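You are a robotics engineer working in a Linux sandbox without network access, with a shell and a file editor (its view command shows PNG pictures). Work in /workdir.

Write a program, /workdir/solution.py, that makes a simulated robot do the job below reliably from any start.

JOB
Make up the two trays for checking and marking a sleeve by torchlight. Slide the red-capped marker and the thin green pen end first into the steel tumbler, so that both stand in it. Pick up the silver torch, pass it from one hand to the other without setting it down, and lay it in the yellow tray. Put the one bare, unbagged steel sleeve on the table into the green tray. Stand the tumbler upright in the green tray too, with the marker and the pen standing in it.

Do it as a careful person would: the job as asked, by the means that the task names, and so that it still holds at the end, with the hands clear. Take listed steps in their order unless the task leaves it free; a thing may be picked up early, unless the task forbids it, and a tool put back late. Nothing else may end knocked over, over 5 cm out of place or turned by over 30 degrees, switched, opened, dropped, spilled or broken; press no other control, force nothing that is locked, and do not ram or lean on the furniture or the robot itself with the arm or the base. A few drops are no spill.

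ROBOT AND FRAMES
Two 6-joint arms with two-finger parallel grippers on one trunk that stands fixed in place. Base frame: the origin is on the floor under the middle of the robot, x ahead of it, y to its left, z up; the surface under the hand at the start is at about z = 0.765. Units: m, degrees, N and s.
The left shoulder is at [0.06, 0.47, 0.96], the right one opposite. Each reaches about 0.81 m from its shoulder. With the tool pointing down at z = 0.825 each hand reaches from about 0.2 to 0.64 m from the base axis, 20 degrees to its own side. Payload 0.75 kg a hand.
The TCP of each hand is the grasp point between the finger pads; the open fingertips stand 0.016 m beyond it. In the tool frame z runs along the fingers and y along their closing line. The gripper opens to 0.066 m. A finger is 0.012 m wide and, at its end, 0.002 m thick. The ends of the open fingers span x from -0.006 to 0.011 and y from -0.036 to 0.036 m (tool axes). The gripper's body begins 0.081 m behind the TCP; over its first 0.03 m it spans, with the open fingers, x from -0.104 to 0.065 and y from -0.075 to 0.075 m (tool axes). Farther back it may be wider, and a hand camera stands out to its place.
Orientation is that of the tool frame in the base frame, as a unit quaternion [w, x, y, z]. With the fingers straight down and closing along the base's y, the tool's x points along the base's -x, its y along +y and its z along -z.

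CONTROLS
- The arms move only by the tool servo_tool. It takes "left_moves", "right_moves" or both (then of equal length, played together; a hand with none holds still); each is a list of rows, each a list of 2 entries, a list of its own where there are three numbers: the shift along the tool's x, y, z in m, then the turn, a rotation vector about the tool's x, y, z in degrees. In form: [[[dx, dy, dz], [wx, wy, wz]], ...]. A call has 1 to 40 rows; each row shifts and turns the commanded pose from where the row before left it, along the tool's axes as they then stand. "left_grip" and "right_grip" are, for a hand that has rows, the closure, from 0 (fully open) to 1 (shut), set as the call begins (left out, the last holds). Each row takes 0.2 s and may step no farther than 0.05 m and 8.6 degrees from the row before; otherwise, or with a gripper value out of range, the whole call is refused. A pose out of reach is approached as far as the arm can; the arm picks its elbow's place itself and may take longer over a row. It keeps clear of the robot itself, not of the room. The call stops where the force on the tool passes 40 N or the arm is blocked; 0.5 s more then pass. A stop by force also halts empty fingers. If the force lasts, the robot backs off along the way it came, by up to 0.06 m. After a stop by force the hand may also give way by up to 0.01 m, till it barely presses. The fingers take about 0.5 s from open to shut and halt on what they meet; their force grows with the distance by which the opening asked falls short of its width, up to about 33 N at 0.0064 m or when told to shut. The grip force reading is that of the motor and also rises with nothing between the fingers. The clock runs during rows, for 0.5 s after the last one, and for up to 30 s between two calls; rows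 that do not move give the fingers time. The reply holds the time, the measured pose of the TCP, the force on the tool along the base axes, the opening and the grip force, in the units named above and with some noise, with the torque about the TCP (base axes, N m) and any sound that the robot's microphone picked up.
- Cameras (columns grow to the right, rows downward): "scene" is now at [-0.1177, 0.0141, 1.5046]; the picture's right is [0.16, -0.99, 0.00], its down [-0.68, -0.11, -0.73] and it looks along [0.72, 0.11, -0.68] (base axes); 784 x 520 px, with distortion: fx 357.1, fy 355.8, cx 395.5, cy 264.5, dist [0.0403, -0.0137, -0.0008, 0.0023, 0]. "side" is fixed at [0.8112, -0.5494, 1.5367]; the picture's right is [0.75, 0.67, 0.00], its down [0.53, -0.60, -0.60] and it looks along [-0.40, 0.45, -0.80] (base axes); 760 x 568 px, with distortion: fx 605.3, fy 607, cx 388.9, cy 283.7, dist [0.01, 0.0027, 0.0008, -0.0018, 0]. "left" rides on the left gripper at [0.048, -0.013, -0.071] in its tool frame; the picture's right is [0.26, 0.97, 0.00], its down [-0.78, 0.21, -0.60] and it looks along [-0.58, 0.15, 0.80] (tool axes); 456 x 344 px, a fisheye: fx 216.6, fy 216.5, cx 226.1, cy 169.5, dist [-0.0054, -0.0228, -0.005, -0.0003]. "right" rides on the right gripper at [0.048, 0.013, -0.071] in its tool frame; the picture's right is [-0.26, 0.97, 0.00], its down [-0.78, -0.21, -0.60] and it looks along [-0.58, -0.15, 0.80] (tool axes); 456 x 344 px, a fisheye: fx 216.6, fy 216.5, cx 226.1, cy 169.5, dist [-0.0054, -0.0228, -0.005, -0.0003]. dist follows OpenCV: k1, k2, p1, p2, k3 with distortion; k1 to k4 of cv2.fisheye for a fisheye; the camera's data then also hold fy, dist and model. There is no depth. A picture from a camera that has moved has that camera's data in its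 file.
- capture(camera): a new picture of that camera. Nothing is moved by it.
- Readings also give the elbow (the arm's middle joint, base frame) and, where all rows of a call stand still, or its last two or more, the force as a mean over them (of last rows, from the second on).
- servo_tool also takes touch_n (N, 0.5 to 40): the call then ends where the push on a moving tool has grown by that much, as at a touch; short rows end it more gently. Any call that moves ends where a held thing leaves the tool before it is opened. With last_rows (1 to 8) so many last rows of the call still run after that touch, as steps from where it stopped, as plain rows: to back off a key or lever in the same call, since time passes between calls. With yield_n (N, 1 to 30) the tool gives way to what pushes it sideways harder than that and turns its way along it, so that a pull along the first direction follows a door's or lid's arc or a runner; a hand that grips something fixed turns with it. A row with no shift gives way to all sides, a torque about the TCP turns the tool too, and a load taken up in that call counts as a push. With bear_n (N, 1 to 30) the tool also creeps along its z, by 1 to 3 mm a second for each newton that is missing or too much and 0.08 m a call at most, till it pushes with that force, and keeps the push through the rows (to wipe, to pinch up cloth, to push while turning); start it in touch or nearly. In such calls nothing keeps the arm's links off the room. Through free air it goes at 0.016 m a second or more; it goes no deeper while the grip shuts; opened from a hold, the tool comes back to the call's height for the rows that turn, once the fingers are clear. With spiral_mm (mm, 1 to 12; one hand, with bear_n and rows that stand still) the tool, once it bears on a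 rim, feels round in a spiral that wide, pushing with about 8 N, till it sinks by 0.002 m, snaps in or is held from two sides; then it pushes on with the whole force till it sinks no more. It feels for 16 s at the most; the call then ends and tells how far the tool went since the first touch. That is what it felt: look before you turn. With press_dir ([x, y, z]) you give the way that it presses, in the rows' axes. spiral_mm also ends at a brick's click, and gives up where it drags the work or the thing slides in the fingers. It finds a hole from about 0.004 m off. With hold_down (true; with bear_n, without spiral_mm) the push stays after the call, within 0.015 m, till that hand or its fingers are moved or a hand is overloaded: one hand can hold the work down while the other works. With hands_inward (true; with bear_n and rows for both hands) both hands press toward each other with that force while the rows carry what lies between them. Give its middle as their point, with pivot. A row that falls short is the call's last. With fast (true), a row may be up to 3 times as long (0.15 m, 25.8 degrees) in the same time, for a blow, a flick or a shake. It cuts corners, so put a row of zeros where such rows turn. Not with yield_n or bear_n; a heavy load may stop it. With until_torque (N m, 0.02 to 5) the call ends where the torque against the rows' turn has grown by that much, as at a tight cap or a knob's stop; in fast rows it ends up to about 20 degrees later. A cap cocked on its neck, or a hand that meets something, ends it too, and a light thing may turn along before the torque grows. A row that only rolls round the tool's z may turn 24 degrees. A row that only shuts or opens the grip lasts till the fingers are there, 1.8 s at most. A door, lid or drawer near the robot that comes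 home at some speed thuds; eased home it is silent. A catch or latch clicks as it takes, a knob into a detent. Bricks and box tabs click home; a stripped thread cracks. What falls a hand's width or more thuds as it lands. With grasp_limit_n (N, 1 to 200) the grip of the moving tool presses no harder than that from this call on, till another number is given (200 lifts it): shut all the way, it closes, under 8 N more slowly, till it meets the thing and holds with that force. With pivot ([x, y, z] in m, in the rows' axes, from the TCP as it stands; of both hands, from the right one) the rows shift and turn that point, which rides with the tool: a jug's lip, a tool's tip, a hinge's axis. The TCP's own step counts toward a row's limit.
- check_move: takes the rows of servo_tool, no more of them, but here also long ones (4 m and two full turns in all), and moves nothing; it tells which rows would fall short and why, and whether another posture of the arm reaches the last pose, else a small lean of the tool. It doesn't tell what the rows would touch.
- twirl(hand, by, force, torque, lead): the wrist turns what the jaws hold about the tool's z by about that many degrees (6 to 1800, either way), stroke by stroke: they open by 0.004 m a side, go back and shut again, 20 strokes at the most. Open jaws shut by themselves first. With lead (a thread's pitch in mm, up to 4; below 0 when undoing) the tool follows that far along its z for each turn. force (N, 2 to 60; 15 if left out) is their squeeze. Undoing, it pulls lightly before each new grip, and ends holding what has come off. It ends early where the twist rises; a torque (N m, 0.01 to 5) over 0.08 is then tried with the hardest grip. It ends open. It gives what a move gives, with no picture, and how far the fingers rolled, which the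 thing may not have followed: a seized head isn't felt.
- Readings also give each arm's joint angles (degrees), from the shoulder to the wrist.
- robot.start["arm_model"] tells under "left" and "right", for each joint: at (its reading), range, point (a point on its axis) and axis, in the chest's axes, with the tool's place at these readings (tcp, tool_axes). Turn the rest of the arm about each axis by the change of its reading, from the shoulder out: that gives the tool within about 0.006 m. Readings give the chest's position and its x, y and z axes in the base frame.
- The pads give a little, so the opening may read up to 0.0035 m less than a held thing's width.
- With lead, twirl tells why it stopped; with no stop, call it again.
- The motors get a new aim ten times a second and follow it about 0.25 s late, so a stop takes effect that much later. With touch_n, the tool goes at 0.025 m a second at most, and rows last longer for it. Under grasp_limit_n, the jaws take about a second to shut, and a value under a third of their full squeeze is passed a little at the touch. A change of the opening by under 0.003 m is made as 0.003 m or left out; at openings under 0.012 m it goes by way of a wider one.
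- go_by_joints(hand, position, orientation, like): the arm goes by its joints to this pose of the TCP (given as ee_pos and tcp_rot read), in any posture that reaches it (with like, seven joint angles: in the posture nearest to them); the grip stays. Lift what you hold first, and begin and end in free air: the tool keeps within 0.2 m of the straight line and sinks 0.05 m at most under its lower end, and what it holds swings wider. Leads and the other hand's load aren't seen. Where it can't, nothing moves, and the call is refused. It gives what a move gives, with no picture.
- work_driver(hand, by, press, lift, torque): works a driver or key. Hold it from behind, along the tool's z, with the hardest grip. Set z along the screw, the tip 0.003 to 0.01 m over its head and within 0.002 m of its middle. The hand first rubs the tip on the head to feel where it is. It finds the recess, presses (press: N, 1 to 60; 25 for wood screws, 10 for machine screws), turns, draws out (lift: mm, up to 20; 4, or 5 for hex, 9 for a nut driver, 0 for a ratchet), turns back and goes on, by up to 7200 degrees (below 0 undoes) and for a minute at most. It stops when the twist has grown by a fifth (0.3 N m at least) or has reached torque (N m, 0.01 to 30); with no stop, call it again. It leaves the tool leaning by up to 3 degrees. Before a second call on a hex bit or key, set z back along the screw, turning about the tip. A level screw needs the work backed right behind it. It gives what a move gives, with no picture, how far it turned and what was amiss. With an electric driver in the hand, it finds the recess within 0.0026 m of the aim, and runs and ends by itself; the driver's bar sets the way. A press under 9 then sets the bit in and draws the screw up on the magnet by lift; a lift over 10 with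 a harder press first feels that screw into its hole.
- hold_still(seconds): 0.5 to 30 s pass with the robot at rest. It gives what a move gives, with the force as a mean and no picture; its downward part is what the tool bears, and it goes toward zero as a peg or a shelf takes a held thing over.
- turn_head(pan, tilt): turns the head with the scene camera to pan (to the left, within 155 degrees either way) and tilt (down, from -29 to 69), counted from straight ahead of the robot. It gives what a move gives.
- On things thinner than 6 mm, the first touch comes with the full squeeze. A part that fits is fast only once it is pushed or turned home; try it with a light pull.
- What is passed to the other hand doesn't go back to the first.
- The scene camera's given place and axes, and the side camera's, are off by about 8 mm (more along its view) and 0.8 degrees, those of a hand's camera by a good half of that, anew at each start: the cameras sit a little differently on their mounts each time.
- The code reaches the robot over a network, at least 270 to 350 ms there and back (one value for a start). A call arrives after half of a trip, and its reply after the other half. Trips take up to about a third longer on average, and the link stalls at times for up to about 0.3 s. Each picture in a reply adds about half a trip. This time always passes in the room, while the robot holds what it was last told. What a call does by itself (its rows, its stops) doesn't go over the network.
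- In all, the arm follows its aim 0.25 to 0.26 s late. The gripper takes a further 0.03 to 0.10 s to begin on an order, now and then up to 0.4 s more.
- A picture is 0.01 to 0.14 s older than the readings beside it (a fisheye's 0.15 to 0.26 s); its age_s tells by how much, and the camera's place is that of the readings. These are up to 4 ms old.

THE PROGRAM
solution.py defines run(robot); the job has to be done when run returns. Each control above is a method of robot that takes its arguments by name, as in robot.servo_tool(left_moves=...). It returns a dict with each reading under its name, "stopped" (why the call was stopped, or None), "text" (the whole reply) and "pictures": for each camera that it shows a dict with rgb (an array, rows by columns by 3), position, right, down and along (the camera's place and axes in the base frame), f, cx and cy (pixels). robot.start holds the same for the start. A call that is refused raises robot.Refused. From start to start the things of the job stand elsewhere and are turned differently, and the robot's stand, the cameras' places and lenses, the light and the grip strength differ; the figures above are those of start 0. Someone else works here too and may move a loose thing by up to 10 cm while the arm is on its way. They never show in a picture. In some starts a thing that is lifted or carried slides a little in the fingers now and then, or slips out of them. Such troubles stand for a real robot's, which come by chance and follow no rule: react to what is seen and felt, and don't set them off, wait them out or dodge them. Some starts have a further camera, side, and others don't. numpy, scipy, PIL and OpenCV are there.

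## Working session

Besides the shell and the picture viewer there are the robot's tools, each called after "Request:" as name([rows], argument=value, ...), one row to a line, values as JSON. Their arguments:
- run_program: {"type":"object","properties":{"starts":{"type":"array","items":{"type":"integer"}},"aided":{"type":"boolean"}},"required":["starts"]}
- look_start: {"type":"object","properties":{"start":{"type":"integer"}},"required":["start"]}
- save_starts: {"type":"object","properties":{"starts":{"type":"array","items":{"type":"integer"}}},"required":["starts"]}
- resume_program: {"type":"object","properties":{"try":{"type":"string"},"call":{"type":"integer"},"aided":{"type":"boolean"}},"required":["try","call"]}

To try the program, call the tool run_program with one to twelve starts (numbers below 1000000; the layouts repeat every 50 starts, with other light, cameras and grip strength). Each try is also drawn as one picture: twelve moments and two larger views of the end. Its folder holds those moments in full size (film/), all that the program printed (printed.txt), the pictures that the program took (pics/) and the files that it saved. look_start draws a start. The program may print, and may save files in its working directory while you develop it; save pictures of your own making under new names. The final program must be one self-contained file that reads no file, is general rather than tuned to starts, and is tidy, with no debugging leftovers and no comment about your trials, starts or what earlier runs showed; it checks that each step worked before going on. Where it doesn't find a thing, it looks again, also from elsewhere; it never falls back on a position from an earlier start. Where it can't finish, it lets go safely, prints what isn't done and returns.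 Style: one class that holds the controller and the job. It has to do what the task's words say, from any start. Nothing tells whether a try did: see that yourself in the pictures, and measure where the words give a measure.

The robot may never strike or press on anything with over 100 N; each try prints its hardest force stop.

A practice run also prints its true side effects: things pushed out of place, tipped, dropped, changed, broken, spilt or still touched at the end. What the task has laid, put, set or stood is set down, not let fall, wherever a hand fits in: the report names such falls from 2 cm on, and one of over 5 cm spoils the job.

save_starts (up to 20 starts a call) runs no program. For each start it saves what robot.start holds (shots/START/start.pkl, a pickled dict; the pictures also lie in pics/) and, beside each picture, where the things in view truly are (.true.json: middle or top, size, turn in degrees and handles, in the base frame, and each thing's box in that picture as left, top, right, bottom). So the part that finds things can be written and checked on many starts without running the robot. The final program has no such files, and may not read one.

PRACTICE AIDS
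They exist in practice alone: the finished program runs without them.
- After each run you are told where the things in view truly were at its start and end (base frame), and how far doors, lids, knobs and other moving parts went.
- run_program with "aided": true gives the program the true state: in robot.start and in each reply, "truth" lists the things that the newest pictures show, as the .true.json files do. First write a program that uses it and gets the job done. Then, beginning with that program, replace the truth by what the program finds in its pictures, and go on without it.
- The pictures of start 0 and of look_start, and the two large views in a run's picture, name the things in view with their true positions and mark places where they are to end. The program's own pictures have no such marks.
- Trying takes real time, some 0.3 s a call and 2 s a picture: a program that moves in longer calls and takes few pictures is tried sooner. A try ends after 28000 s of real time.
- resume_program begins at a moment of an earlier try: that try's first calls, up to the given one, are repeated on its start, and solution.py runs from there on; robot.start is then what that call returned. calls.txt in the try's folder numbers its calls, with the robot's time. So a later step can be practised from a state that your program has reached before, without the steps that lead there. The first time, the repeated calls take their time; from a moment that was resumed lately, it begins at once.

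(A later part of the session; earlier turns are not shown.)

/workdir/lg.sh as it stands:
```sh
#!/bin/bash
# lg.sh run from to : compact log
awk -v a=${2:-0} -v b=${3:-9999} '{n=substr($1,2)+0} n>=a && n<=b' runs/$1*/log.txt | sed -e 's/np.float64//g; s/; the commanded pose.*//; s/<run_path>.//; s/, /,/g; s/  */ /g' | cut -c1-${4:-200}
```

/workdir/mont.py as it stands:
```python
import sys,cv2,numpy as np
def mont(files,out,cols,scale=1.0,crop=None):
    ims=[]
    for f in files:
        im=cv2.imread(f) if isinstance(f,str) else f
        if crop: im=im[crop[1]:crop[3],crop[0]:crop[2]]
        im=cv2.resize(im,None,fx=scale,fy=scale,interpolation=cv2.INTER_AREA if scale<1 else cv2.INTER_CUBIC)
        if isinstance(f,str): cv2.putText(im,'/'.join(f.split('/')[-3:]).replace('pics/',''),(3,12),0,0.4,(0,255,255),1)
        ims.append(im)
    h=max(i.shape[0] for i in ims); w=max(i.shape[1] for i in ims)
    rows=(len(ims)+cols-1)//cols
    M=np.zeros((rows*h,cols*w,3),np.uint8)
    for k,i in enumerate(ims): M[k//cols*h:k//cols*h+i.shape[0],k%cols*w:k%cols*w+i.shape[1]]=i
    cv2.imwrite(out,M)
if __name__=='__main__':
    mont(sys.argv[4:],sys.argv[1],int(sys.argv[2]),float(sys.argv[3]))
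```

```bash
cd /workdir; grep -n "=====\|RECOVER\|SWUNG" runs/024_start109/log.txt | cut -c1-250; ./lg.sh 024_start109 26 62 190 | grep -v "tray\|torch\|sleeve"
```

```text
9:[4] ===== marker 51 19 10.8
63:[28] ===== pen 183 25 87.6
153:[64] RECOVER the right hand does not see the pen and the tumbler as it expects
163:[68] SWUNG? pen False [-0.88, 0.0, -0.47] [0.234, -0.471, 1.033] {'name': 'pen', 'centre': [0.31, -0.471, 1.072], 'size': [0.142, 0.012, 0.01], 'yaw': 180.0, 'tilt': 32, 'foot_top_z': [1.033, 1.111]}
178:[72] RECOVER the right hand does not see the pen and the tumbler as it expects
188:[76] SWUNG? pen False [-0.88, 0.01, -0.47] [0.23, -0.47, 1.033] {'name': 'pen', 'centre': [0.305, -0.47, 1.073], 'size': [0.142, 0.012, 0.01], 'yaw': 180.0, 'tilt': 32, 'foot_top_z': [1.033, 1.112]}
321:[128] ===== torch 653 60 335.1
399:[167] ===== sleeve 866 70 441.3
455:[189] ===== tumbler 970 79 494.9
[26] travel right [0.28,-0.47,1.06] err [-0.1,-2.6,3.4] [0.5,-1.7,0.0] q [-0.0,-27.0,116.0,-2.0,90.0,3.0] F [11.3,1.9,4.8] w 0.0301 0.1
[27] grip right 0.066 -> 0.066 0.0 F [11.8,1.2,5.5]
[28] LOOK scene ('marker','tumbler') d [2.1,0.3,-7.2] e [-0.4,-0.2,-0.4]
[28] marker ok [(0.07,0.54,1.4)] 6.32 est-true [5.2,8.2,-2.1] tilt 102
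[28] tumbler ok [(0.62,1.0,0.6)] est-true [2.8,1.7,-0.5] tilt 0
[28] pen ok [(0.55,1.0,0.2)] est-true [-0.2,0.3,0.0] tilt 0
[28] ===== pen 183 25 87.6
[29] LOOK scene ('pen','tumbler') d [1.6,0.6,-7.8] e [-0.4,-0.2,-0.4]
[29] marker ok [] 6.24 est-true [5.9,8.0,-2.1] tilt 102
[29] tumbler ok [(0.64,1.0,0.4)] est-true [3.5,1.6,-0.5] tilt 0
[29] pen ok [(0.56,1.0,0.1)] est-true [-0.4,0.2,0.0] tilt 0
[29] plan_pick left pen tumbler None
[29] plan_pick right pen tumbler (20.88,'gap',0.036,'z',[-0.11,-0.43,-0.9],'x',[-0.22,-0.87,0.44])
[29] plan_pick left pen middle of the table None
[29] plan_pick right pen middle of the table (3.02,'gap',0.036,'z',[0.07,0.3,-0.95],'x',[0.23,0.92,0.31])
[29] plan_pick right pen middle of the table (3.02,'gap',0.036,'z',[0.07,0.3,-0.95],'x',[0.23,0.92,0.31])
[30] travel right [0.361,-0.27,0.923] err [-2.1,3.1,-3.9] [0.4,1.2,0.5] q [27.0,1.0,120.0,17.0,51.0,123.0] F [1.8,-0.1,5.5] w 0.066 0.2
[31] LOOK right ('pen',) d [2.2,1.7,1.9] e [1.7,-0.5,1.4]
[31] marker MISS [] est-true [6.0,8.0,-2.1] tilt 102
[31] pen ok [(0.5,1.0,0.6)] est-true [0.1,0.1,0.0] tilt 0
[31] plan_pick right pen middle of the table (2.03,'gap',0.036,'z',[0.04,0.17,-0.98],'x',[0.23,0.96,0.17])
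[32] travel right [0.372,-0.234,0.884] err [-0.3,-1.7,1.0] [0.1,-0.2,-0.3] q [34.0,10.0,113.0,7.0,50.0,135.0] F [-10.4,-8.6,0.3] w 0.066 0.2
[33] LOOK right ('pen',) d [1.5,1.4,0.7] e [1.7,0.1,1.4]
[33] marker MISS [] est-true [6.0,8.0,-2.1] tilt 102
[33] pen ok [(0.62,1.0,0.3)] est-true [-0.0,-0.2,0.0] tilt 0
[33] plan_pick right pen middle of the table (2.05,'gap',0.036,'z',[0.04,0.17,-0.98],'x',[0.23,0.96,0.17])
[34] grip right 0.036 -> 0.0361 0.1 F [-7.1,-6.5,2.1]
[35] travel right [0.371,-0.276,0.849] err [1.9,1.6,-0.9] [-0.4,0.1,-0.0] q [29.0,12.0,119.0,8.0,44.0,128.0] F [2.2,2.2,6.8] w 0.0361 0.0
[36] slide right [0.373,-0.27,0.815] err [-0.9,-0.9,0.2] [-0.1,0.2,0.1] q [29.0,16.0,121.0,10.0,38.0,126.0] F [3.9,1.8,6.1] w 0.0361 0.0
[37] slide right [0.374,-0.263,0.777] err [-0.5,-1.3,3.9] [0.3,-0.2,0.3] q [30.0,22.0,121.0,12.0,32.0,124.0] F [-7.8,-7.9,12.0] w 0.0363 1.1
[38] pressed right [0.374,-0.264,0.78] err [1.3,1.2,1.5] [1.0,-0.6,0.5] q [30.0,22.0,121.0,13.0,31.0,123.0] F [5.6,2.6,3.0] w 0.0361 0.0
[39] grip right 0 -> 0.011 29.7 F [-1.0,-3.1,0.7]
[40] slide right [0.375,-0.263,0.831] err [-2.9,-2.4,0.5] [0.0,0.5,0.2] q [30.0,14.0,120.0,10.0,40.0,126.0] F [-1.5,0.0,-9.9] w 0.011 29.6
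[41] LOOK right () d [2.3,0.9,0.7] e [1.5,-0.2,1.1]
[41] marker MISS [] est-true [6.0,8.0,-2.1] tilt 102
[41] pen ok [(0.73,0.55,1.5),(0.47,0.49,1.6)] est-true [0.4,-0.7,-1.2] tilt 3 held [47.2,-1.4,21.0] axis [0.974,-0.002,0.228]
[42] travel right [0.406,-0.068,0.835] err [0.5,-0.6,-2.6] [-0.1,0.2,0.1] q [45.0,41.0,72.0,12.0,64.0,102.0] F [-14.6,-16.1,0.8] w 0.011 30.0
[43] slide right [0.406,-0.068,0.823] err [-0.2,0.1,-0.1] [-0.1,-0.0,-0.1] q [45.0,42.0,73.0,12.0,63.0,102.0] F [3.8,3.7,5.6] w 0.011 29.8
[44] slide right [0.406,-0.068,0.78] err [-0.0,-1.3,1.1] [-0.1,-0.0,-0.1] q [45.0,46.0,74.0,13.0,58.0,100.0] F [0.6,1.3,7.8] w 0.011 30.5
[44] pressed right [0.406,-0.068,0.78] err [-0.0,-1.3,1.1] [-0.1,-0.0,-0.1] q [45.0,46.0,74.0,13.0,58.0,100.0] F [0.6,1.3,7.8] w 0.011 30.5
[45] grip right 0.036 -> 0.0361 0.0 F [-1.2,-1.7,-0.4]
[46] slide right [0.414,-0.083,0.849] err [-1.0,1.0,-5.3] [-0.3,0.3,0.0] q [44.0,39.0,73.0,12.0,66.0,101.0] F [-1.8,-1.4,-8.2] w 0.0361 0.1
[47] travel right [0.28,-0.47,1.06] err [-1.1,-2.9,5.6] [0.2,-1.5,-0.2] q [-0.0,-28.0,115.0,-2.0,91.0,3.0] F [11.1,1.8,4.8] w 0.0361 0.0
[48] grip right 0.066 -> 0.066 0.1 F [11.2,1.2,5.2]
[49] LOOK scene ('pen','tumbler') d [1.7,0.2,-8.5] e [-0.4,-0.3,-0.4]
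[49] marker ok [] 6.18 est-true [7.0,7.3,-2.1] tilt 102
[49] tumbler ok [(0.63,1.0,0.4)] est-true [4.6,0.9,-0.5] tilt 0
[49] pen ok [(0.55,1.0,0.7)] est-true [1.1,-0.2,0.0] tilt 0
[49] plan_pick left pen tumbler None
[49] plan_pick right pen tumbler (20.37,'gap',0.036,'z',[-0.21,0.38,-0.9],'x',[-0.43,0.79,0.44])
[49] plan_pick right pen tumbler (20.37,'gap',0.036,'z',[-0.21,0.38,-0.9],'x',[-0.43,0.79,0.44])
[50] travel right [0.436,-0.09,0.914] err [-2.4,2.7,-8.7] [-0.1,1.3,0.2] q [37.0,38.0,67.0,25.0,75.0,94.0] F [-15.6,-12.7,-0.2] w 0.066 0.2
[51] LOOK right ('pen',) d [3.7,1.6,2.8] e [2.7,-0.4,1.3]
[51] marker MISS [] est-true [7.0,7.0,-2.1] tilt 102
[51] pen ok [(0.56,1.0,0.9)] est-true [2.8,-0.1,0.0] tilt 0
[51] plan_pick right pen tumbler (19.21,'gap',0.036,'z',[-0.22,0.38,-0.9],'x',[-0.44,0.78,0.44])
[52] travel right [0.421,-0.057,0.838] err [1.5,0.6,-0.3] [0.2,-0.1,-0.1] q [41.0,44.0,69.0,26.0,65.0,92.0] F [5.4,3.1,4.9] w 0.066 0.1
[53] LOOK right ('pen',) d [4.2,1.9,2.1] e [2.5,-0.4,1.1]
[53] marker MISS [] est-true [7.0,6.9,-2.1] tilt 102
[53] pen ok [(0.59,1.0,0.6)] est-true [3.3,-0.5,0.0] tilt 0
[53] plan_pick right pen tumbler (19.1,'gap',0.036,'z',[-0.22,0.38,-0.9],'x',[-0.44,0.78,0.44])
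[54] grip right 0.036 -> 0.0361 0.0 F [2.3,1.5,4.8]
[55] travel right [0.422,-0.099,0.842] err [-0.4,-1.3,-1.2] [0.2,0.0,-0.1] q [37.0,38.0,79.0,27.0,64.0,86.0] F [17.1,13.5,-5.2] w 0.0361 0.1
[56] slide right [0.415,-0.086,0.811] err [0.3,-0.5,2.6] [0.0,-0.3,0.1] q [38.0,41.0,79.0,28.0,60.0,86.0] F [-11.8,-10.9,3.6] w 0.0361 0.0
[57] slide right [0.407,-0.071,0.777] err [0.8,0.9,2.8] [0.0,0.1,0.1] q [40.0,46.0,78.0,29.0,57.0,86.0] F [-12.7,-11.7,6.1] w 0.0359 0.0
[57] pressed right [0.407,-0.072,0.779] err [0.1,2.1,0.1] [0.0,0.1,0.1] q [40.0,46.0,78.0,29.0,57.0,86.0] F [-12.7,-11.7,6.1] w 0.0359 0.0
[58] grip right 0 -> 0.0081 30.7 F [-14.2,-12.4,5.5]
[59] slide right [0.408,-0.069,0.83] err [-1.8,-0.8,-6.6] [-0.7,0.3,-0.1] q [41.0,41.0,77.0,27.0,62.0,89.0] F [-2.4,-2.2,-9.8] w 0.0081 30.0
[60] LOOK right () d [4.4,2.1,2.0] e [2.4,-0.4,1.0]
[60] marker MISS [] est-true [7.0,6.9,-2.1] tilt 102
[60] pen MISS [(-0.34,0.58,0.0),(0.29,0.67,4.3)] est-true [-40.4,76.0,-0.4] tilt 16 held [45.2,-0.0,32.6] axis [0.899,-0.0,0.438]
[61] travel right [0.483,-0.004,0.957] err [-0.4,-0.4,3.1] [0.3,0.0,0.1] q [56.0,37.0,63.0,-35.0,52.0,59.0] F [-6.0,-11.0,1.0] w 0.0081 29.5
[62] LOOK right ('tumbler','pen') d [3.5,-0.2,-1.7] e [-0.2,0.1,1.4]
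[62] marker ok [] 7.8 est-true [0.4,-4.8,-0.0] tilt 102
[62] tumbler ok [(0.64,0.91,0.7)] est-true [2.6,-0.2,-0.5] tilt 0
[62] pen MISS [(-0.36,0.58,0.0),(0.3,0.71,3.6)] est-true [-28.6,-7.6,-80.8] tilt 68 held [45.2,-0.0,32.6] axis [0.899,-0.0,0.438]
```

```bash
cd /workdir; ./lg.sh 024_start109 63 92 230 | grep -v "tray\|torch\|sleeve\|marker"; ls runs/024_start109/o0{53,60,62,68}* && python3 mont.py v/a.png 2 0.7 runs/024_start109/o0{53,60,62,68}*; grep -n "pen" runs/024_start109/printed.txt
```

```text
[63] travel right [0.403,0.116,0.957] err [0.9,-0.2,-1.6] [0.0,0.2,-0.3] q [73.0,52.0,46.0,-61.0,59.0,83.0] F [-6.3,-20.6,0.8] w 0.0081 30.2
[64] LOOK right ('tumbler','pen') d [4.6,-0.9,-2.7] e [-1.1,0.3,0.9]
[64] tumbler ok [(0.56,0.85,1.8)] est-true [1.9,1.8,-0.5] tilt 0
[64] pen MISS [(-0.2,0.51,2.5),(0.28,0.71,3.9)] est-true [-0.5,-0.4,-87.4] tilt 87 held [45.2,-0.0,32.6] axis [0.899,-0.0,0.438]
[64] RECOVER the right hand does not see the pen and the tumbler as it expects
[65] slide right [0.403,0.116,1.041] err [-2.5,0.0,-0.3] [-0.2,0.1,0.3] q [73.0,52.0,30.0,-55.0,68.0,68.0] F [-9.1,-31.6,-6.9] w 0.0081 29.8
[66] travel right [0.28,-0.47,1.06] err [-1.1,-0.0,6.2] [0.4,-2.0,-0.2] q [0.0,-28.0,115.0,-2.0,91.0,3.0] F [11.6,0.6,5.8] w 0.0081 30.2
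[67] LOOK scene ('tumbler',) d [-0.1,0.2,-8.1] e [-0.5,-0.3,-0.3]
[67] tumbler ok [(0.62,1.0,0.7)] est-true [3.3,0.6,-0.5] tilt 0
[68] SWUNG? pen False [-0.88,0.0,-0.47] [0.234,-0.471,1.033] {'name': 'pen','centre': [0.31,-0.471,1.072],'size': [0.142,0.012,0.01],'yaw': 180.0,'tilt': 32,'foot_top_z': [1.033,1.111]}
[69] travel right [0.482,-0.004,0.957] err [-2.0,-0.4,-14.0] [-0.3,1.8,-0.2] q [56.0,39.0,63.0,-34.0,53.0,59.0] F [-11.2,-18.5,-0.8] w 0.0081 29.4
[70] LOOK right ('tumbler','pen') d [3.2,-0.5,-1.2] e [-0.1,0.2,1.4]
[70] tumbler ok [(0.54,1.0,0.5)] est-true [2.9,-0.6,-0.5] tilt 0
[70] pen MISS [(-0.43,0.58,0.0),(0.41,0.63,4.3)] est-true [-31.7,-8.6,-79.8] tilt 66 held [45.2,-0.0,32.6] axis [0.899,-0.0,0.438]
[71] travel right [0.402,0.116,0.957] err [0.8,-1.2,-1.5] [0.0,0.4,0.1] q [73.0,52.0,47.0,-61.0,59.0,84.0] F [-7.7,-27.8,-1.2] w 0.0081 30.2
[72] LOOK right ('tumbler','pen') d [4.2,-0.9,-2.5] e [-1.1,0.4,0.9]
[72] tumbler ok [(0.55,0.91,1.6)] est-true [2.2,1.6,-0.5] tilt 0
[72] pen MISS [(-0.26,0.49,2.4),(0.21,0.68,3.6)] est-true [-1.2,-0.9,-86.7] tilt 87 held [45.2,-0.0,32.6] axis [0.899,-0.0,0.438]
[72] RECOVER the right hand does not see the pen and the tumbler as it expects
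[73] slide right [0.402,0.115,1.041] err [-3.5,1.0,-5.0] [-0.3,0.0,0.4] q [73.0,51.0,33.0,-55.0,67.0,69.0] F [-6.9,-25.9,-6.7] w 0.0081 29.4
[74] travel right [0.28,-0.47,1.06] err [-5.6,0.5,6.7] [0.4,-2.0,-0.4] q [0.0,-29.0,116.0,-1.0,91.0,3.0] F [11.1,1.7,5.2] w 0.0081 30.7
[75] LOOK scene () d [-1.2,0.9,-7.9] e [-0.6,-0.4,-0.4]
[75] tumbler ok [(0.62,1.0,0.8)] est-true [3.1,0.8,-0.5] tilt 0
[76] SWUNG? pen False [-0.88,0.01,-0.47] [0.23,-0.47,1.033] {'name': 'pen','centre': [0.305,-0.47,1.073],'size': [0.142,0.012,0.01],'yaw': 180.0,'tilt': 32,'foot_top_z': [1.033,1.112]}
[77] travel right [0.332,0.002,0.834] err [-2.1,-0.4,-6.7] [-0.1,1.4,-0.4] q [70.0,51.0,58.0,-26.0,78.0,-71.0] F [-8.7,-21.5,2.6] w 0.0081 30.2
[78] slide right [0.332,0.002,0.822] err [0.2,-0.5,-0.7] [0.5,0.3,0.2] q [70.0,50.0,60.0,-28.0,76.0,-71.0] F [1.7,6.9,4.8] w 0.0081 30.0
[79] slide right [0.332,0.002,0.779] err [-0.6,0.6,0.9] [-0.4,-0.2,0.4] q [70.0,55.0,59.0,-29.0,73.0,-68.0] F [-7.0,-20.8,4.5] w 0.0081 30.2
[79] pressed right [0.332,0.002,0.779] err [-0.6,0.6,0.9] [-0.4,-0.2,0.4] q [70.0,55.0,59.0,-29.0,73.0,-68.0] F [-7.0,-20.8,4.5] w 0.0081 30.2
[80] grip right 0.036 -> 0.0361 0.0 F [-2.4,-5.6,2.4]
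[81] slide right [0.305,0.019,0.843] err [-0.7,-0.1,-5.0] [-0.7,0.3,0.0] q [73.0,52.0,54.0,-27.0,82.0,-70.0] F [-0.6,-3.9,-8.9] w 0.0361 0.1
[82] travel right [0.28,-0.47,1.06] err [-2.9,-1.4,5.8] [0.7,-1.5,-0.1] q [-0.0,-28.0,116.0,-1.0,91.0,2.0] F [10.9,1.5,5.0] w 0.0361 0.1
[83] grip right 0.066 -> 0.066 0.0 F [10.0,0.8,3.7]
[84] LOOK scene ('pen','tumbler') d [-1.4,1.1,-8.3] e [-0.6,-0.4,-0.4]
[84] tumbler ok [(0.62,1.0,0.5)] est-true [3.4,0.4,-0.5] tilt 0
[84] pen MISS [(-0.36,1.0,0.0)] est-true [96.6,-80.2,764.0] tilt 36
[85] travel right [0.328,-0.096,0.96] err [-0.7,-1.1,-5.6] [-0.1,1.0,0.3] q [55.0,22.0,80.0,-1.0,79.0,2.0] F [-9.5,-15.5,-2.1] w 0.066 0.1
[86] LOOK right ('pen','pen') d [0.4,2.1,1.8] e [1.4,1.0,2.0]
[86] pen MISS [(-0.32,1.0,0.0)] est-true [96.6,-80.2,764.0] tilt 36
[87] travel right [0.408,-0.056,0.92] err [-0.7,-0.7,1.2] [-0.3,0.3,0.3] q [51.0,41.0,54.0,-2.0,86.0,-2.0] F [-10.6,-11.8,-0.7] w 0.066 0.0
[88] LOOK right ('pen','pen') d [1.4,1.7,1.9] e [1.7,0.8,2.3]
[88] tumbler ok [(0.56,1.0,1.2)] est-true [2.3,-0.1,-0.5] tilt 0
[88] pen MISS [(-0.33,1.0,0.0)] est-true [96.6,-80.2,764.0] tilt 36
[89] travel right [0.28,-0.47,1.06] err [-4.6,1.0,-0.1] [0.1,-1.3,-0.1] q [1.0,-28.0,117.0,-2.0,90.0,3.0] F [10.4,1.5,3.4] w 0.066 0.0
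[90] LOOK scene ('pen',) d [-1.3,1.8,-8.4] e [-0.6,-0.4,-0.4]
[90] tumbler ok [(0.62,1.0,0.7)] est-true [2.8,-0.1,-0.5] tilt 0
[92] LOOK scene ('pen',) d [-2.3,1.0,-9.3] e [-0.7,-0.2,-0.4]
[92] tumbler ok [(0.67,1.0,0.7)] est-true [3.1,0.1,-0.5] tilt 0
[92] pen MISS [(0.21,0.54,0.3),(-0.05,0.52,0.7)] low 
runs/024_start109/o053_right.jpg
runs/024_start109/o060_right.jpg
runs/024_start109/o062_right.jpg
runs/024_start109/o068_scene.jpg
1:Setback: the right hand does not see the pen and the tumbler as it expects.
2:Setback: the right hand does not see the pen and the tumbler as it expects.
3:Not done: the pen is not seen in the tumbler.
```

View /workdir/v/a.png

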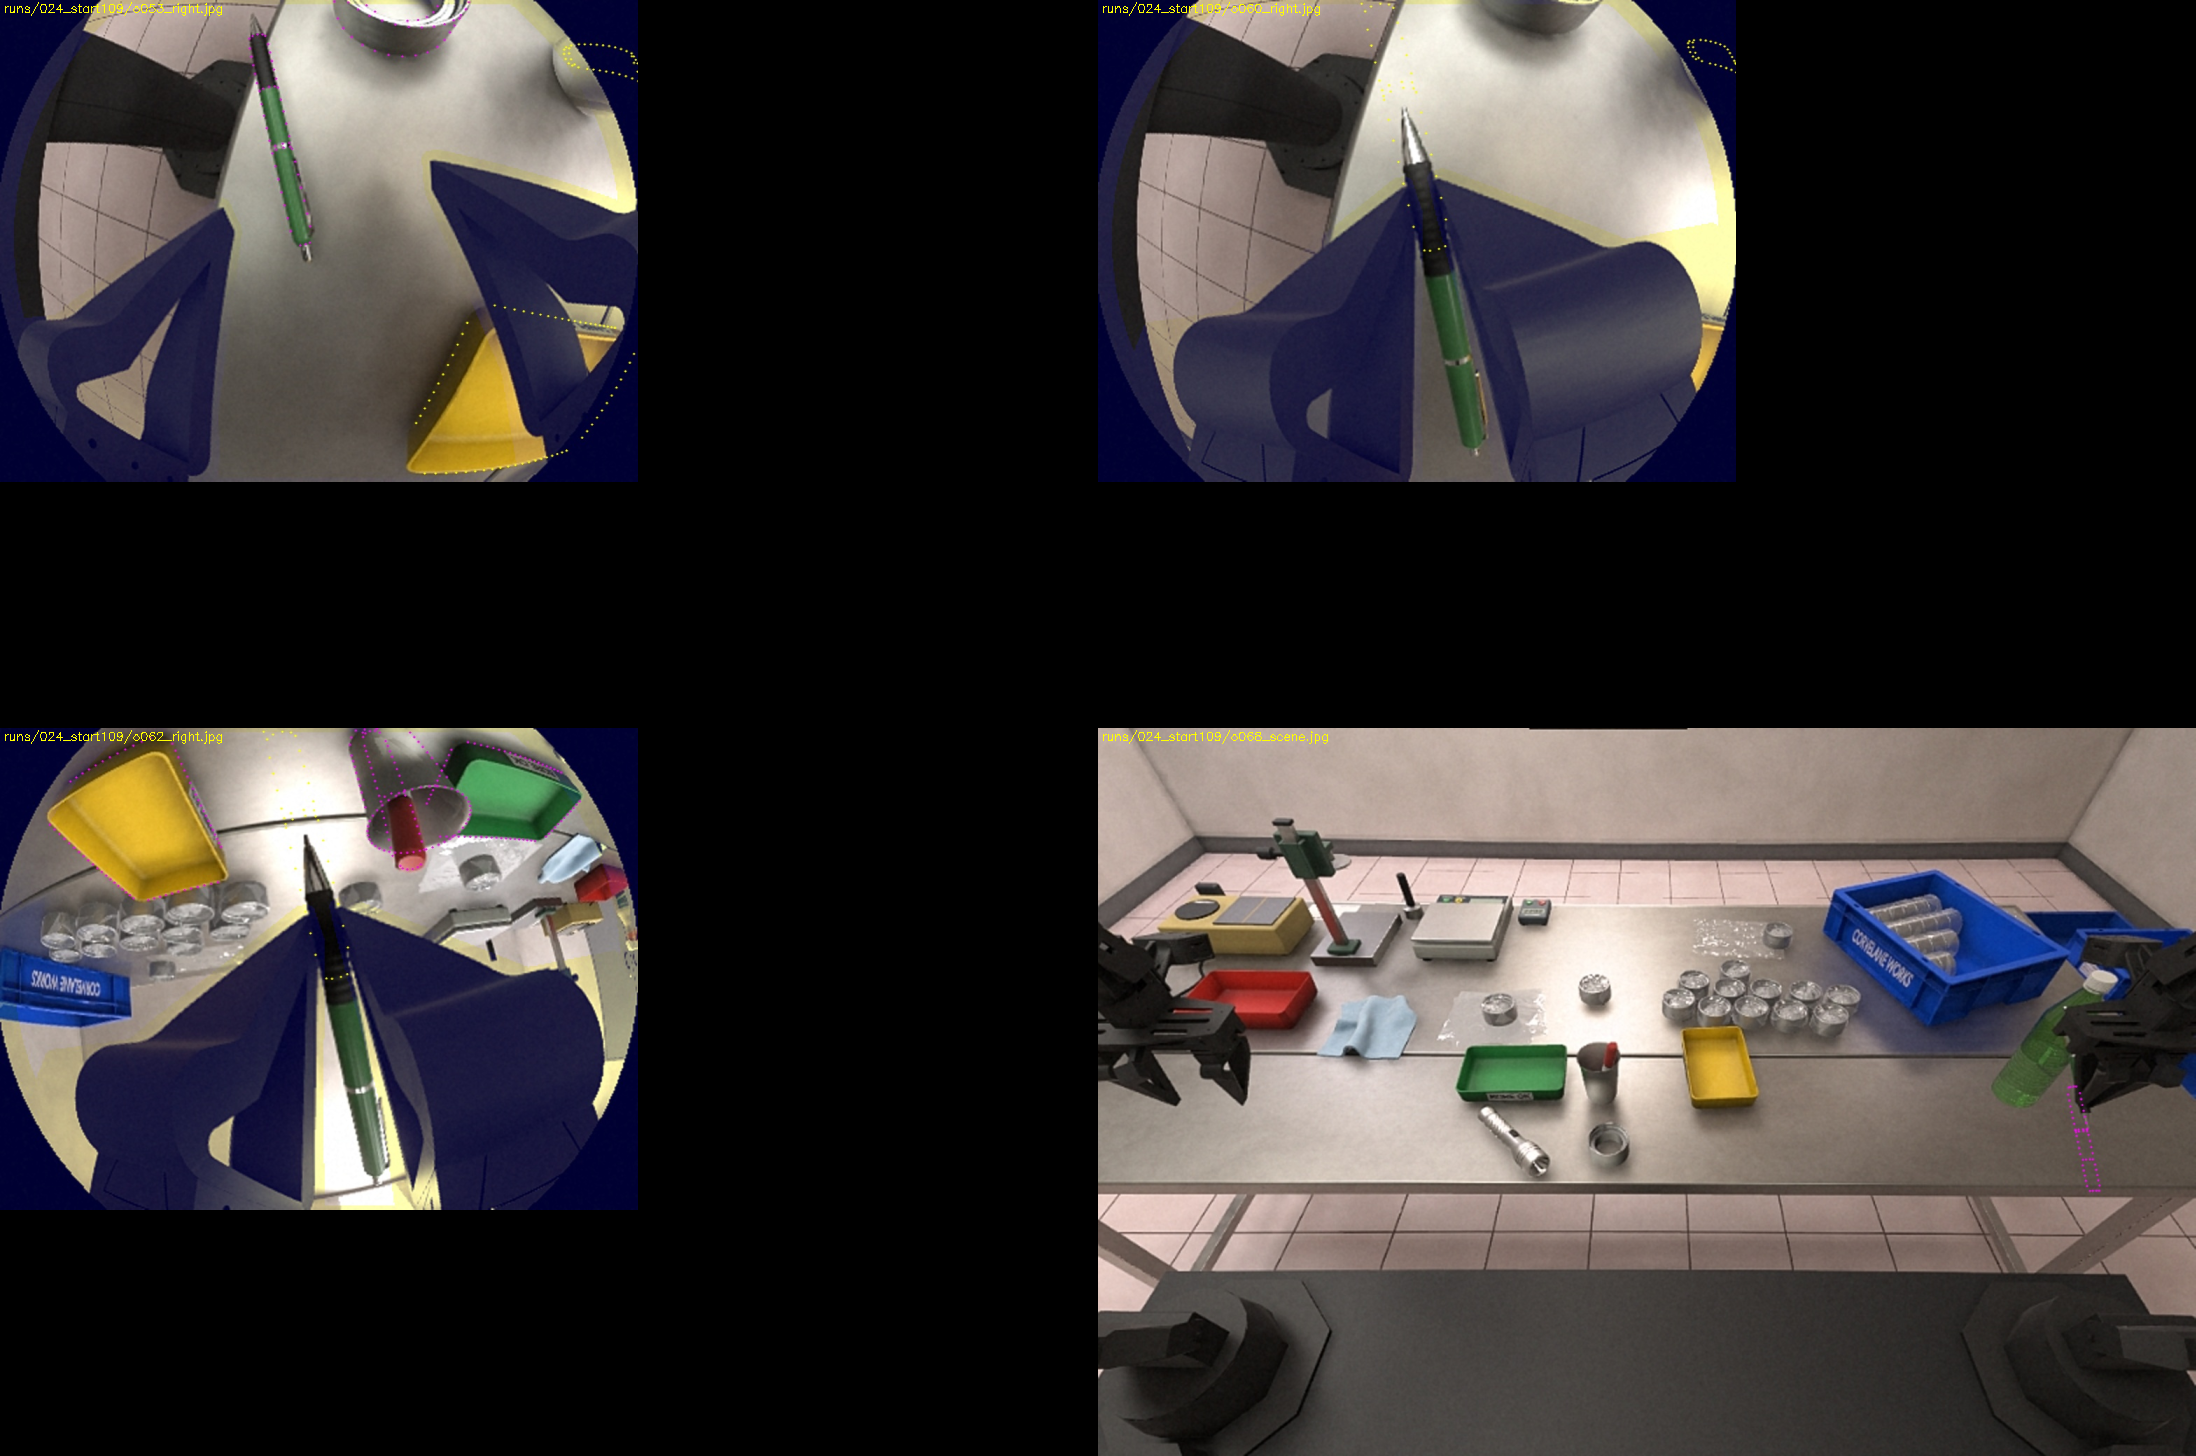

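```bash
cd /workdir; grep -n "=====\|RECOVER" runs/024_start100/log.txt | cut -c1-120; n=$(grep "RECOVER" runs/024_start100/log.txt | head -1 | sed 's/^\[\([0-9]*\)\].*/\1/'); ./lg.sh 024_start100 $((n-12)) $((n+8)) 170 | grep -v "tray ok\|torch\|sleeve\|tray MISS"
```

```text
9:[4] ===== marker 53 18 10.4
62:[28] ===== pen 186 25 83.2
121:[54] ===== torch 310 30 149.4
211:[90] ===== sleeve 485 39 241.1
272:[115] ===== tumbler 581 46 292.0
372:[147] RECOVER the left hand does not get settled before the tumbler
425:[161] RECOVER the left hand does not get settled before the tumbler
477:[175] RECOVER the left hand does not get settled before the tumbler
531:[189] RECOVER the left hand does not get settled before the tumbler
585:[203] RECOVER the left hand does not get settled before the tumbler
639:[217] RECOVER the left hand does not get settled before the tumbler
694:[231] RECOVER the left hand does not get settled before the tumbler
747:[245] RECOVER the left hand does not get settled before the tumbler
[135] travel right [0.28,-0.47,1.06] err [-3.2,-0.5,4.1] [0.5,-1.3,0.1] q [-1.0,-28.0,116.0,3.0,91.0,-1.0] F [10.4,0.7,7.2] w 0.0264 0.0
[136] grip right 0.066 -> 0.0659 0.0 F [9.9,1.0,5.0]
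[137] LOOK scene ('tumbler','green tray') d [-19.3,2.1,1.3] e [-0.3,-0.6,0.4]
[137] marker ok [] 4.16 est-true [-13.8,-3.9,-1.8] tilt 68
[137] tumbler ok [(0.63,1.0,1.6)] est-true [-2.9,-0.3,-0.5] tilt 0
[137] pen ok [] 5.14 est-true [-17.3,-0.7,6.6] tilt 72
[137] plan_pick left tumbler green tray (1.96,'gap',0.026,'z',[-0.07,-0.07,-0.99],'x',[-0.71,0.71,0.0])
[137] plan_pick right tumbler green tray None
[137] plan_pick left tumbler green tray (1.96,'gap',0.026,'z',[-0.07,-0.07,-0.99],'x',[-0.71,0.71,0.0])
[138] travel left [0.369,0.04,0.957] err [2.9,0.1,-8.1] [0.2,1.1,0.4] q [-51.0,37.0,55.0,-8.0,86.0,-8.0] F [-11.3,14.2,-2.2] w 0.0659 0.1
[139] LOOK left ('tumbler',) d [-1.1,3.5,2.7] e [1.6,0.1,-1.5]
[139] marker ok [] 3.62 est-true [-12.9,-1.3,-0.4] tilt 68
[139] tumbler ok [(0.6,0.97,1.5)] est-true [-0.7,-0.2,-0.5] tilt 0
[139] pen ok [] 5.78 est-true [4.4,0.9,0.5] tilt 72
[139] plan_pick left tumbler green tray (1.89,'gap',0.026,'z',[0.37,0.0,-0.93],'x',[-0.89,0.28,-0.36])
[140] travel left [0.346,-0.026,0.95] err [-0.5,-0.6,-0.6] [-0.1,0.6,-0.1] q [-67.0,40.0,54.0,19.0,77.0,-54.0] F [-5.9,15.8,-0.4] w 0.0659 0.0
[141] LOOK left ('tumbler',) d [0.3,3.6,1.9] e [2.0,-0.4,-0.6]
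[141] marker ok [] 6.95 est-true [-13.8,-4.3,-1.8] tilt 68
[141] tumbler ok [(0.61,1.0,1.3)] est-true [-2.9,-0.7,-0.5] tilt 0
[141] pen ok [] 7.33 est-true [-17.7,-4.3,7.6] tilt 72
[141] plan_pick left tumbler green tray (1.47,'gap',0.026,'z',[-0.07,-0.07,-0.99],'x',[-0.71,0.71,0.0])
[142] travel left [0.362,0.033,0.953] err [-1.0,2.3,-2.5] [0.6,0.1,-0.3] q [-53.0,36.0,57.0,-7.0,85.0,-9.0] F [-0.4,-2.0,-5.4] w 0.0659 0.1
[143] LOOK left ('tumbler',) d [-1.3,3.8,2.3] e [1.7,0.0,-1.4]
[143] marker ok [] 2.88 est-true [-12.6,-3.2,-1.8] tilt 68
[143] tumbler ok [(0.59,1.0,0.8)] est-true [-1.7,0.4,-0.5] tilt 0
[143] pen ok [] 3.96 est-true [3.4,1.4,0.5] tilt 72
[143] plan_pick left tumbler green tray (1.86,'gap',0.026,'z',[0.37,0.0,-0.93],'x',[-0.89,0.28,-0.36])
[144] travel left [0.345,-0.025,0.95] err [0.5,-1.5,3.3] [-0.5,-0.2,0.1] q [-67.0,40.0,54.0,19.0,77.0,-54.0] F [-6.2,14.6,-0.4] w 0.0659 0.0
[145] LOOK left ('tumbler',) d [-0.1,3.4,1.7] e [1.8,-0.7,-0.6]
[145] marker ok [] 6.77 est-true [-15.0,-4.1,-1.8] tilt 68
[145] tumbler ok [(0.63,1.0,1.4)] est-true [-4.0,-0.6,-0.5] tilt 0
[145] pen ok [] 7.22 est-true [-23.3,-5.3,7.2] tilt 72
[145] plan_pick left tumbler green tray (1.52,'gap',0.026,'z',[-0.07,-0.07,-0.99],'x',[-0.71,0.71,0.0])
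[146] travel left [0.361,0.033,0.953] err [0.1,0.7,-2.7] [0.3,-0.1,0.0] q [-53.0,37.0,57.0,-7.0,85.0,-9.0] F [7.3,-11.2,-2.5] w 0.0659 0.1
[147] LOOK left ('tumbler',) d [-1.8,3.8,1.7] e [1.5,-0.3,-1.4]
[147] marker ok [] 2.74 est-true [-14.2,-3.3,-1.8] tilt 68
[147] tumbler ok [(0.62,1.0,0.7)] est-true [-3.2,0.2,-0.5] tilt 0
[147] pen ok [] 4.08 est-true [1.9,1.3,0.5] tilt 72
[147] plan_pick left tumbler green tray (1.88,'gap',0.026,'z',[0.37,0.0,-0.93],'x',[-0.89,0.28,-0.36])
[147] RECOVER the left hand does not get settled before the tumbler
[148] grip left 0.066 -> 0.0659 0.1 F [11.8,-15.7,0.8]
[149] slide left [0.365,0.038,1.001] err [-0.6,-0.5,2.1] [-0.3,0.0,0.3] q [-52.0,37.0,47.0,-7.0,94.0,-10.0] F [-17.1,20.4,-9.0] w 0.0659 0.1
[150] travel left [0.28,0.47,1.06] err [0.9,0.4,5.8] [0.2,-1.5,-0.6] q [-0.0,-27.0,116.0,-1.0,89.0,-1.0] F [10.8,-2.0,6.8] w 0.0659 0.2
[151] LOOK scene ('tumbler','green tray') d [-19.8,2.8,0.5] e [-0.3,-0.6,0.4]
[151] marker ok [] 4.16 est-true [-14.7,-3.6,-1.8] tilt 68
[151] tumbler ok [(0.63,1.0,0.3)] est-true [-3.7,-0.1,-0.5] tilt 0
[151] pen ok [] 4.96 est-true [1.4,1.0,0.5] tilt 72
[151] plan_pick left tumbler green tray (2.59,'gap',0.026,'z',[0.18,-0.11,-0.98],'x',[-0.47,0.86,-0.18])
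[151] plan_pick right tumbler green tray None
[151] plan_pick left tumbler green tray (2.59,'gap',0.026,'z',[0.18,-0.11,-0.98],'x',[-0.47,0.86,-0.18])
[152] travel left [0.318,0.004,0.996] err [3.9,-1.1,-3.6] [-0.4,1.3,0.6] q [-62.0,29.0,62.0,4.0,78.0,-4.0] F [-8.2,18.9,-6.2] w 0.0659 0.0
[153] LOOK left ('tumbler',) d [2.4,4.5,0.3] e [1.9,-0.5,-1.0]
[153] marker ok [] 3.73 est-true [-13.8,-0.9,-0.4] tilt 68
[153] tumbler ok [(0.58,1.0,0.8)] est-true [-1.6,0.2,-0.5] tilt 0
[153] pen ok [] 9.08 est-true [3.5,1.2,0.5] tilt 72
[153] plan_pick left tumbler green tray (1.8,'gap',0.026,'z',[0.37,0.0,-0.93],'x',[-0.89,0.28,-0.36])
[154] travel left [0.345,-0.025,0.95] err [-1.4,-0.1,-0.8] [-0.1,0.1,-0.5] q [-67.0,39.0,54.0,19.0,77.0,-54.0] F [-8.7,22.9,-3.5] w 0.0659 0.0
[155] LOOK left ('tumbler',) d [2.0,4.2,0.1] e [1.9,-0.8,-0.5]
[155] marker ok [] 6.93 est-true [-15.1,-1.8,-0.4] tilt 68
[155] tumbler ok [(0.64,1.0,1.1)] est-true [-2.9,-0.6,-0.5] tilt 0
[155] pen ok [] 6.68 est-true [-17.7,-4.2,7.6] tilt 72
[155] plan_pick left tumbler green tray (2.05,'gap',0.026,'z',[-0.07,-0.07,-0.99],'x',[-0.71,0.71,0.0])
```

```bash
cd /workdir; for s in 105 107; do for n in $(grep "RECOVER" runs/024_start$s/log.txt | sed 's/^\[\([0-9]*\)\].*/\1/'); do echo "== $s $n"; ./lg.sh 024_start$s $((n-2)) $((n+2)) 170 | grep -v "tray ok\|torch ok\|torch MISS\|tray MISS\|plan_pick\|LOOK"; done; done; grep -c . runs/024_start105/calls.txt
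```

```text
== 105 102
[100] slide left [0.523,0.032,0.844] err [-1.3,0.7,0.5] [0.2,0.3,0.1] q [-45.0,46.0,66.0,3.0,37.0,2.0] F [-0.8,1.5,-13.4] w 0.0123 21.7
[101] marker MISS [] est-true [6.1,5.0,-3.4] tilt 101
[101] sleeve ok [(0.55,0.54,1.4),(0.52,0.56,0.5)] est-true [3.8,3.0,1.4] tilt 1 held [13.3,-28.4,24.4] axis [-0.516,0.03,-0.856]
[101] pen MISS [] est-true [-12.0,12.2,1.1] tilt 105
[102] travel left [0.524,0.249,0.853] err [4.1,-181.4,18.7] [-1.6,0.4,-37.6] q [-44.0,39.0,73.0,8.0,37.0,-7.0] F [-9.5,8.9,-1.9] w 0.0 17.5
[102] RECOVER the left hand was stopped in row 5 (left hand): the held thing left the tool
[103] grip left 0.02 -> 0.02 0.1 F [5.4,-3.9,1.6]
[104] slide left [0.508,0.083,0.915] err [0.5,0.8,-5.9] [0.4,0.3,0.1] q [-44.0,32.0,79.0,8.0,39.0,-7.0] F [17.5,-15.7,-2.9] w 0.02 0.0
== 105 120
[118] grip left 0 -> 0.0133 21.8 F [-20.6,17.3,7.9]
[119] slide left [0.577,0.024,0.846] err [-7.8,4.2,-37.6] [1.8,2.4,0.2] q [-40.0,54.0,61.0,-17.0,28.0,-152.0] F [13.0,-10.3,-18.5] w 0.0042 22.0
[120] slide left [0.577,0.024,0.846] err [-4.0,3.4,-29.3] [1.9,2.2,0.1] q [-40.0,54.0,60.0,-16.0,29.0,-153.0] F [-1.1,1.1,-0.8] w 0.0042 22.0
[120] RECOVER the left hand was stopped in row 6 (left hand): the force on the tool passed its limit at 40 N (the readings are from after the stop)
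[121] slide left [0.573,0.027,0.844] err [-6.7,4.1,-31.8] [1.6,2.5,0.0] q [-40.0,54.0,60.0,-14.0,32.0,-154.0] F [2.5,-2.1,-17.2] w 0.0042 21.6
[122] slide left [0.573,0.027,0.844] err [-2.7,2.9,-25.8] [1.5,1.8,0.1] q [-40.0,54.0,59.0,-14.0,33.0,-155.0] F [-1.9,1.8,-1.4] w 0.0042 22.2
== 105 123
[121] slide left [0.573,0.027,0.844] err [-6.7,4.1,-31.8] [1.6,2.5,0.0] q [-40.0,54.0,60.0,-14.0,32.0,-154.0] F [2.5,-2.1,-17.2] w 0.0042 21.6
[122] slide left [0.573,0.027,0.844] err [-2.7,2.9,-25.8] [1.5,1.8,0.1] q [-40.0,54.0,59.0,-14.0,33.0,-155.0] F [-1.9,1.8,-1.4] w 0.0042 22.2
[123] travel left [0.357,0.015,0.847] err [-0.1,1.3,-4.3] [0.4,0.1,-0.2] q [-45.0,41.0,81.0,-46.0,59.0,-76.0] F [-4.5,5.7,-0.7] w 0.0 16.1
[123] RECOVER the left hand was stopped in row 17 (left hand): the held thing left the tool
[124] grip left 0.02 -> 0.02 0.2 F [-4.6,5.5,0.2]
[125] slide left [0.374,0.045,0.88] err [0.2,0.7,-5.4] [0.1,0.7,0.2] q [-41.0,37.0,81.0,-44.0,65.0,-77.0] F [14.6,-14.3,-6.0] w 0.02 0.0
== 105 167
[165] slide left [0.676,0.116,0.903] err [0.5,-0.2,-0.7] [0.4,0.3,-0.0] q [-34.0,55.0,41.0,15.0,43.0,155.0] F [9.7,-6.7,-7.9] w 0.0069 21.6
[166] marker ok [] 9.43 est-true [9.7,-1.2,-4.9] tilt 90
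[166] tumbler ok [(0.42,0.56,1.5),(0.47,0.48,1.4)] est-true [0.6,3.8,-3.3] tilt 7 held [-60.8,22.2,68.5] axis [0.67,0.117,-0.733]
[166] pen ok [] 2.02 est-true [4.4,-2.5,-0.7] tilt 126
[167] travel left [0.496,0.16,0.952] err [177.6,-45.4,-41.8] [4.7,-9.5,-74.0] q [-34.0,54.0,42.0,15.0,43.0,154.0] F [-10.2,7.3,0.7] w 0.0069 22.1
[167] RECOVER the left hand was stopped in row 3 (left hand): the force on the tool passed its limit at 40 N (the readings are from after the stop)
[169] travel left [0.28,0.47,1.06] err [-0.8,-0.3,0.4] [-0.2,-1.6,0.2] q [-2.0,-27.0,116.0,4.0,90.0,-1.0] F [13.0,-2.5,4.1] w 0.0067 21.6
== 105 174
[172] marker MISS [] est-true [8.1,4.8,-0.6] tilt 89
[172] tumbler MISS [(0.26,0.39,1.4),(0.31,0.54,1.8)] est-true [-2.6,-9.0,3.2] tilt 7 held [-60.8,22.2,68.5] axis [0.67,0.117,-0.733]
[172] pen MISS [] est-true [-5.2,-7.7,1.2] tilt 116
[173] travel left [0.576,0.2,0.912] err [-1.3,0.2,-0.7] [0.3,-0.1,0.2] q [-38.0,49.0,45.0,27.0,83.0,79.0] F [-26.7,18.5,-2.9] w 0.0046 22.0
[174] marker MISS [] est-true [7.1,5.1,0.1] tilt 87
[174] tumbler MISS [(0.23,0.38,1.4),(0.38,0.55,1.6)] est-true [-3.7,-8.0,6.5] tilt 3 held [-60.8,22.2,68.5] axis [0.67,0.117,-0.733]
[174] pen MISS [] est-true [-6.3,-7.0,4.9] tilt 111
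[174] RECOVER the left hand does not see the tumbler and the green tray as it expects
[175] travel left [0.28,0.47,1.06] err [-0.5,0.4,7.0] [-0.1,-1.1,-0.0] q [-2.0,-27.0,114.0,4.0,92.0,0.0] F [12.7,-1.1,5.0] w 0.0046 21.6
[176] marker MISS [] est-true [-1.6,0.7,-2.2] tilt 67
[176] sleeve ok [(0.71,1.0,0.7)] est-true [5.1,4.3,0.5] tilt 0
[176] pen MISS [] est-true [21.1,5.8,14.6] tilt 93
== 107 38
[36] slide right [0.382,-0.119,0.777] err [0.6,0.7,6.1] [0.0,0.0,-0.2] q [47.0,51.0,65.0,0.0,82.0,-4.0] F [10.7,11.7,15.3] w 0.0357 0.0
[37] pressed right [0.383,-0.118,0.78] err [-0.1,-0.0,3.3] [0.0,0.0,-0.2] q [47.0,51.0,65.0,0.0,82.0,-4.0] F [3.7,3.7,9.6] w 0.0357 0.0
[38] RECOVER the right hand was stopped in row 1 (right hand): the force on the tool passed its limit at 40 N (the readings are from after the stop)
[39] grip right 0.0 -> 0.0 0.1 F [-3.9,-2.7,-0.2]
[40] slide right [0.393,-0.107,0.831] err [-1.0,-0.7,-6.2] [-0.6,0.5,0.1] q [47.0,51.0,57.0,0.0,92.0,-4.0] F [-3.2,-3.5,-6.3] w 0.0 0.0
212
```

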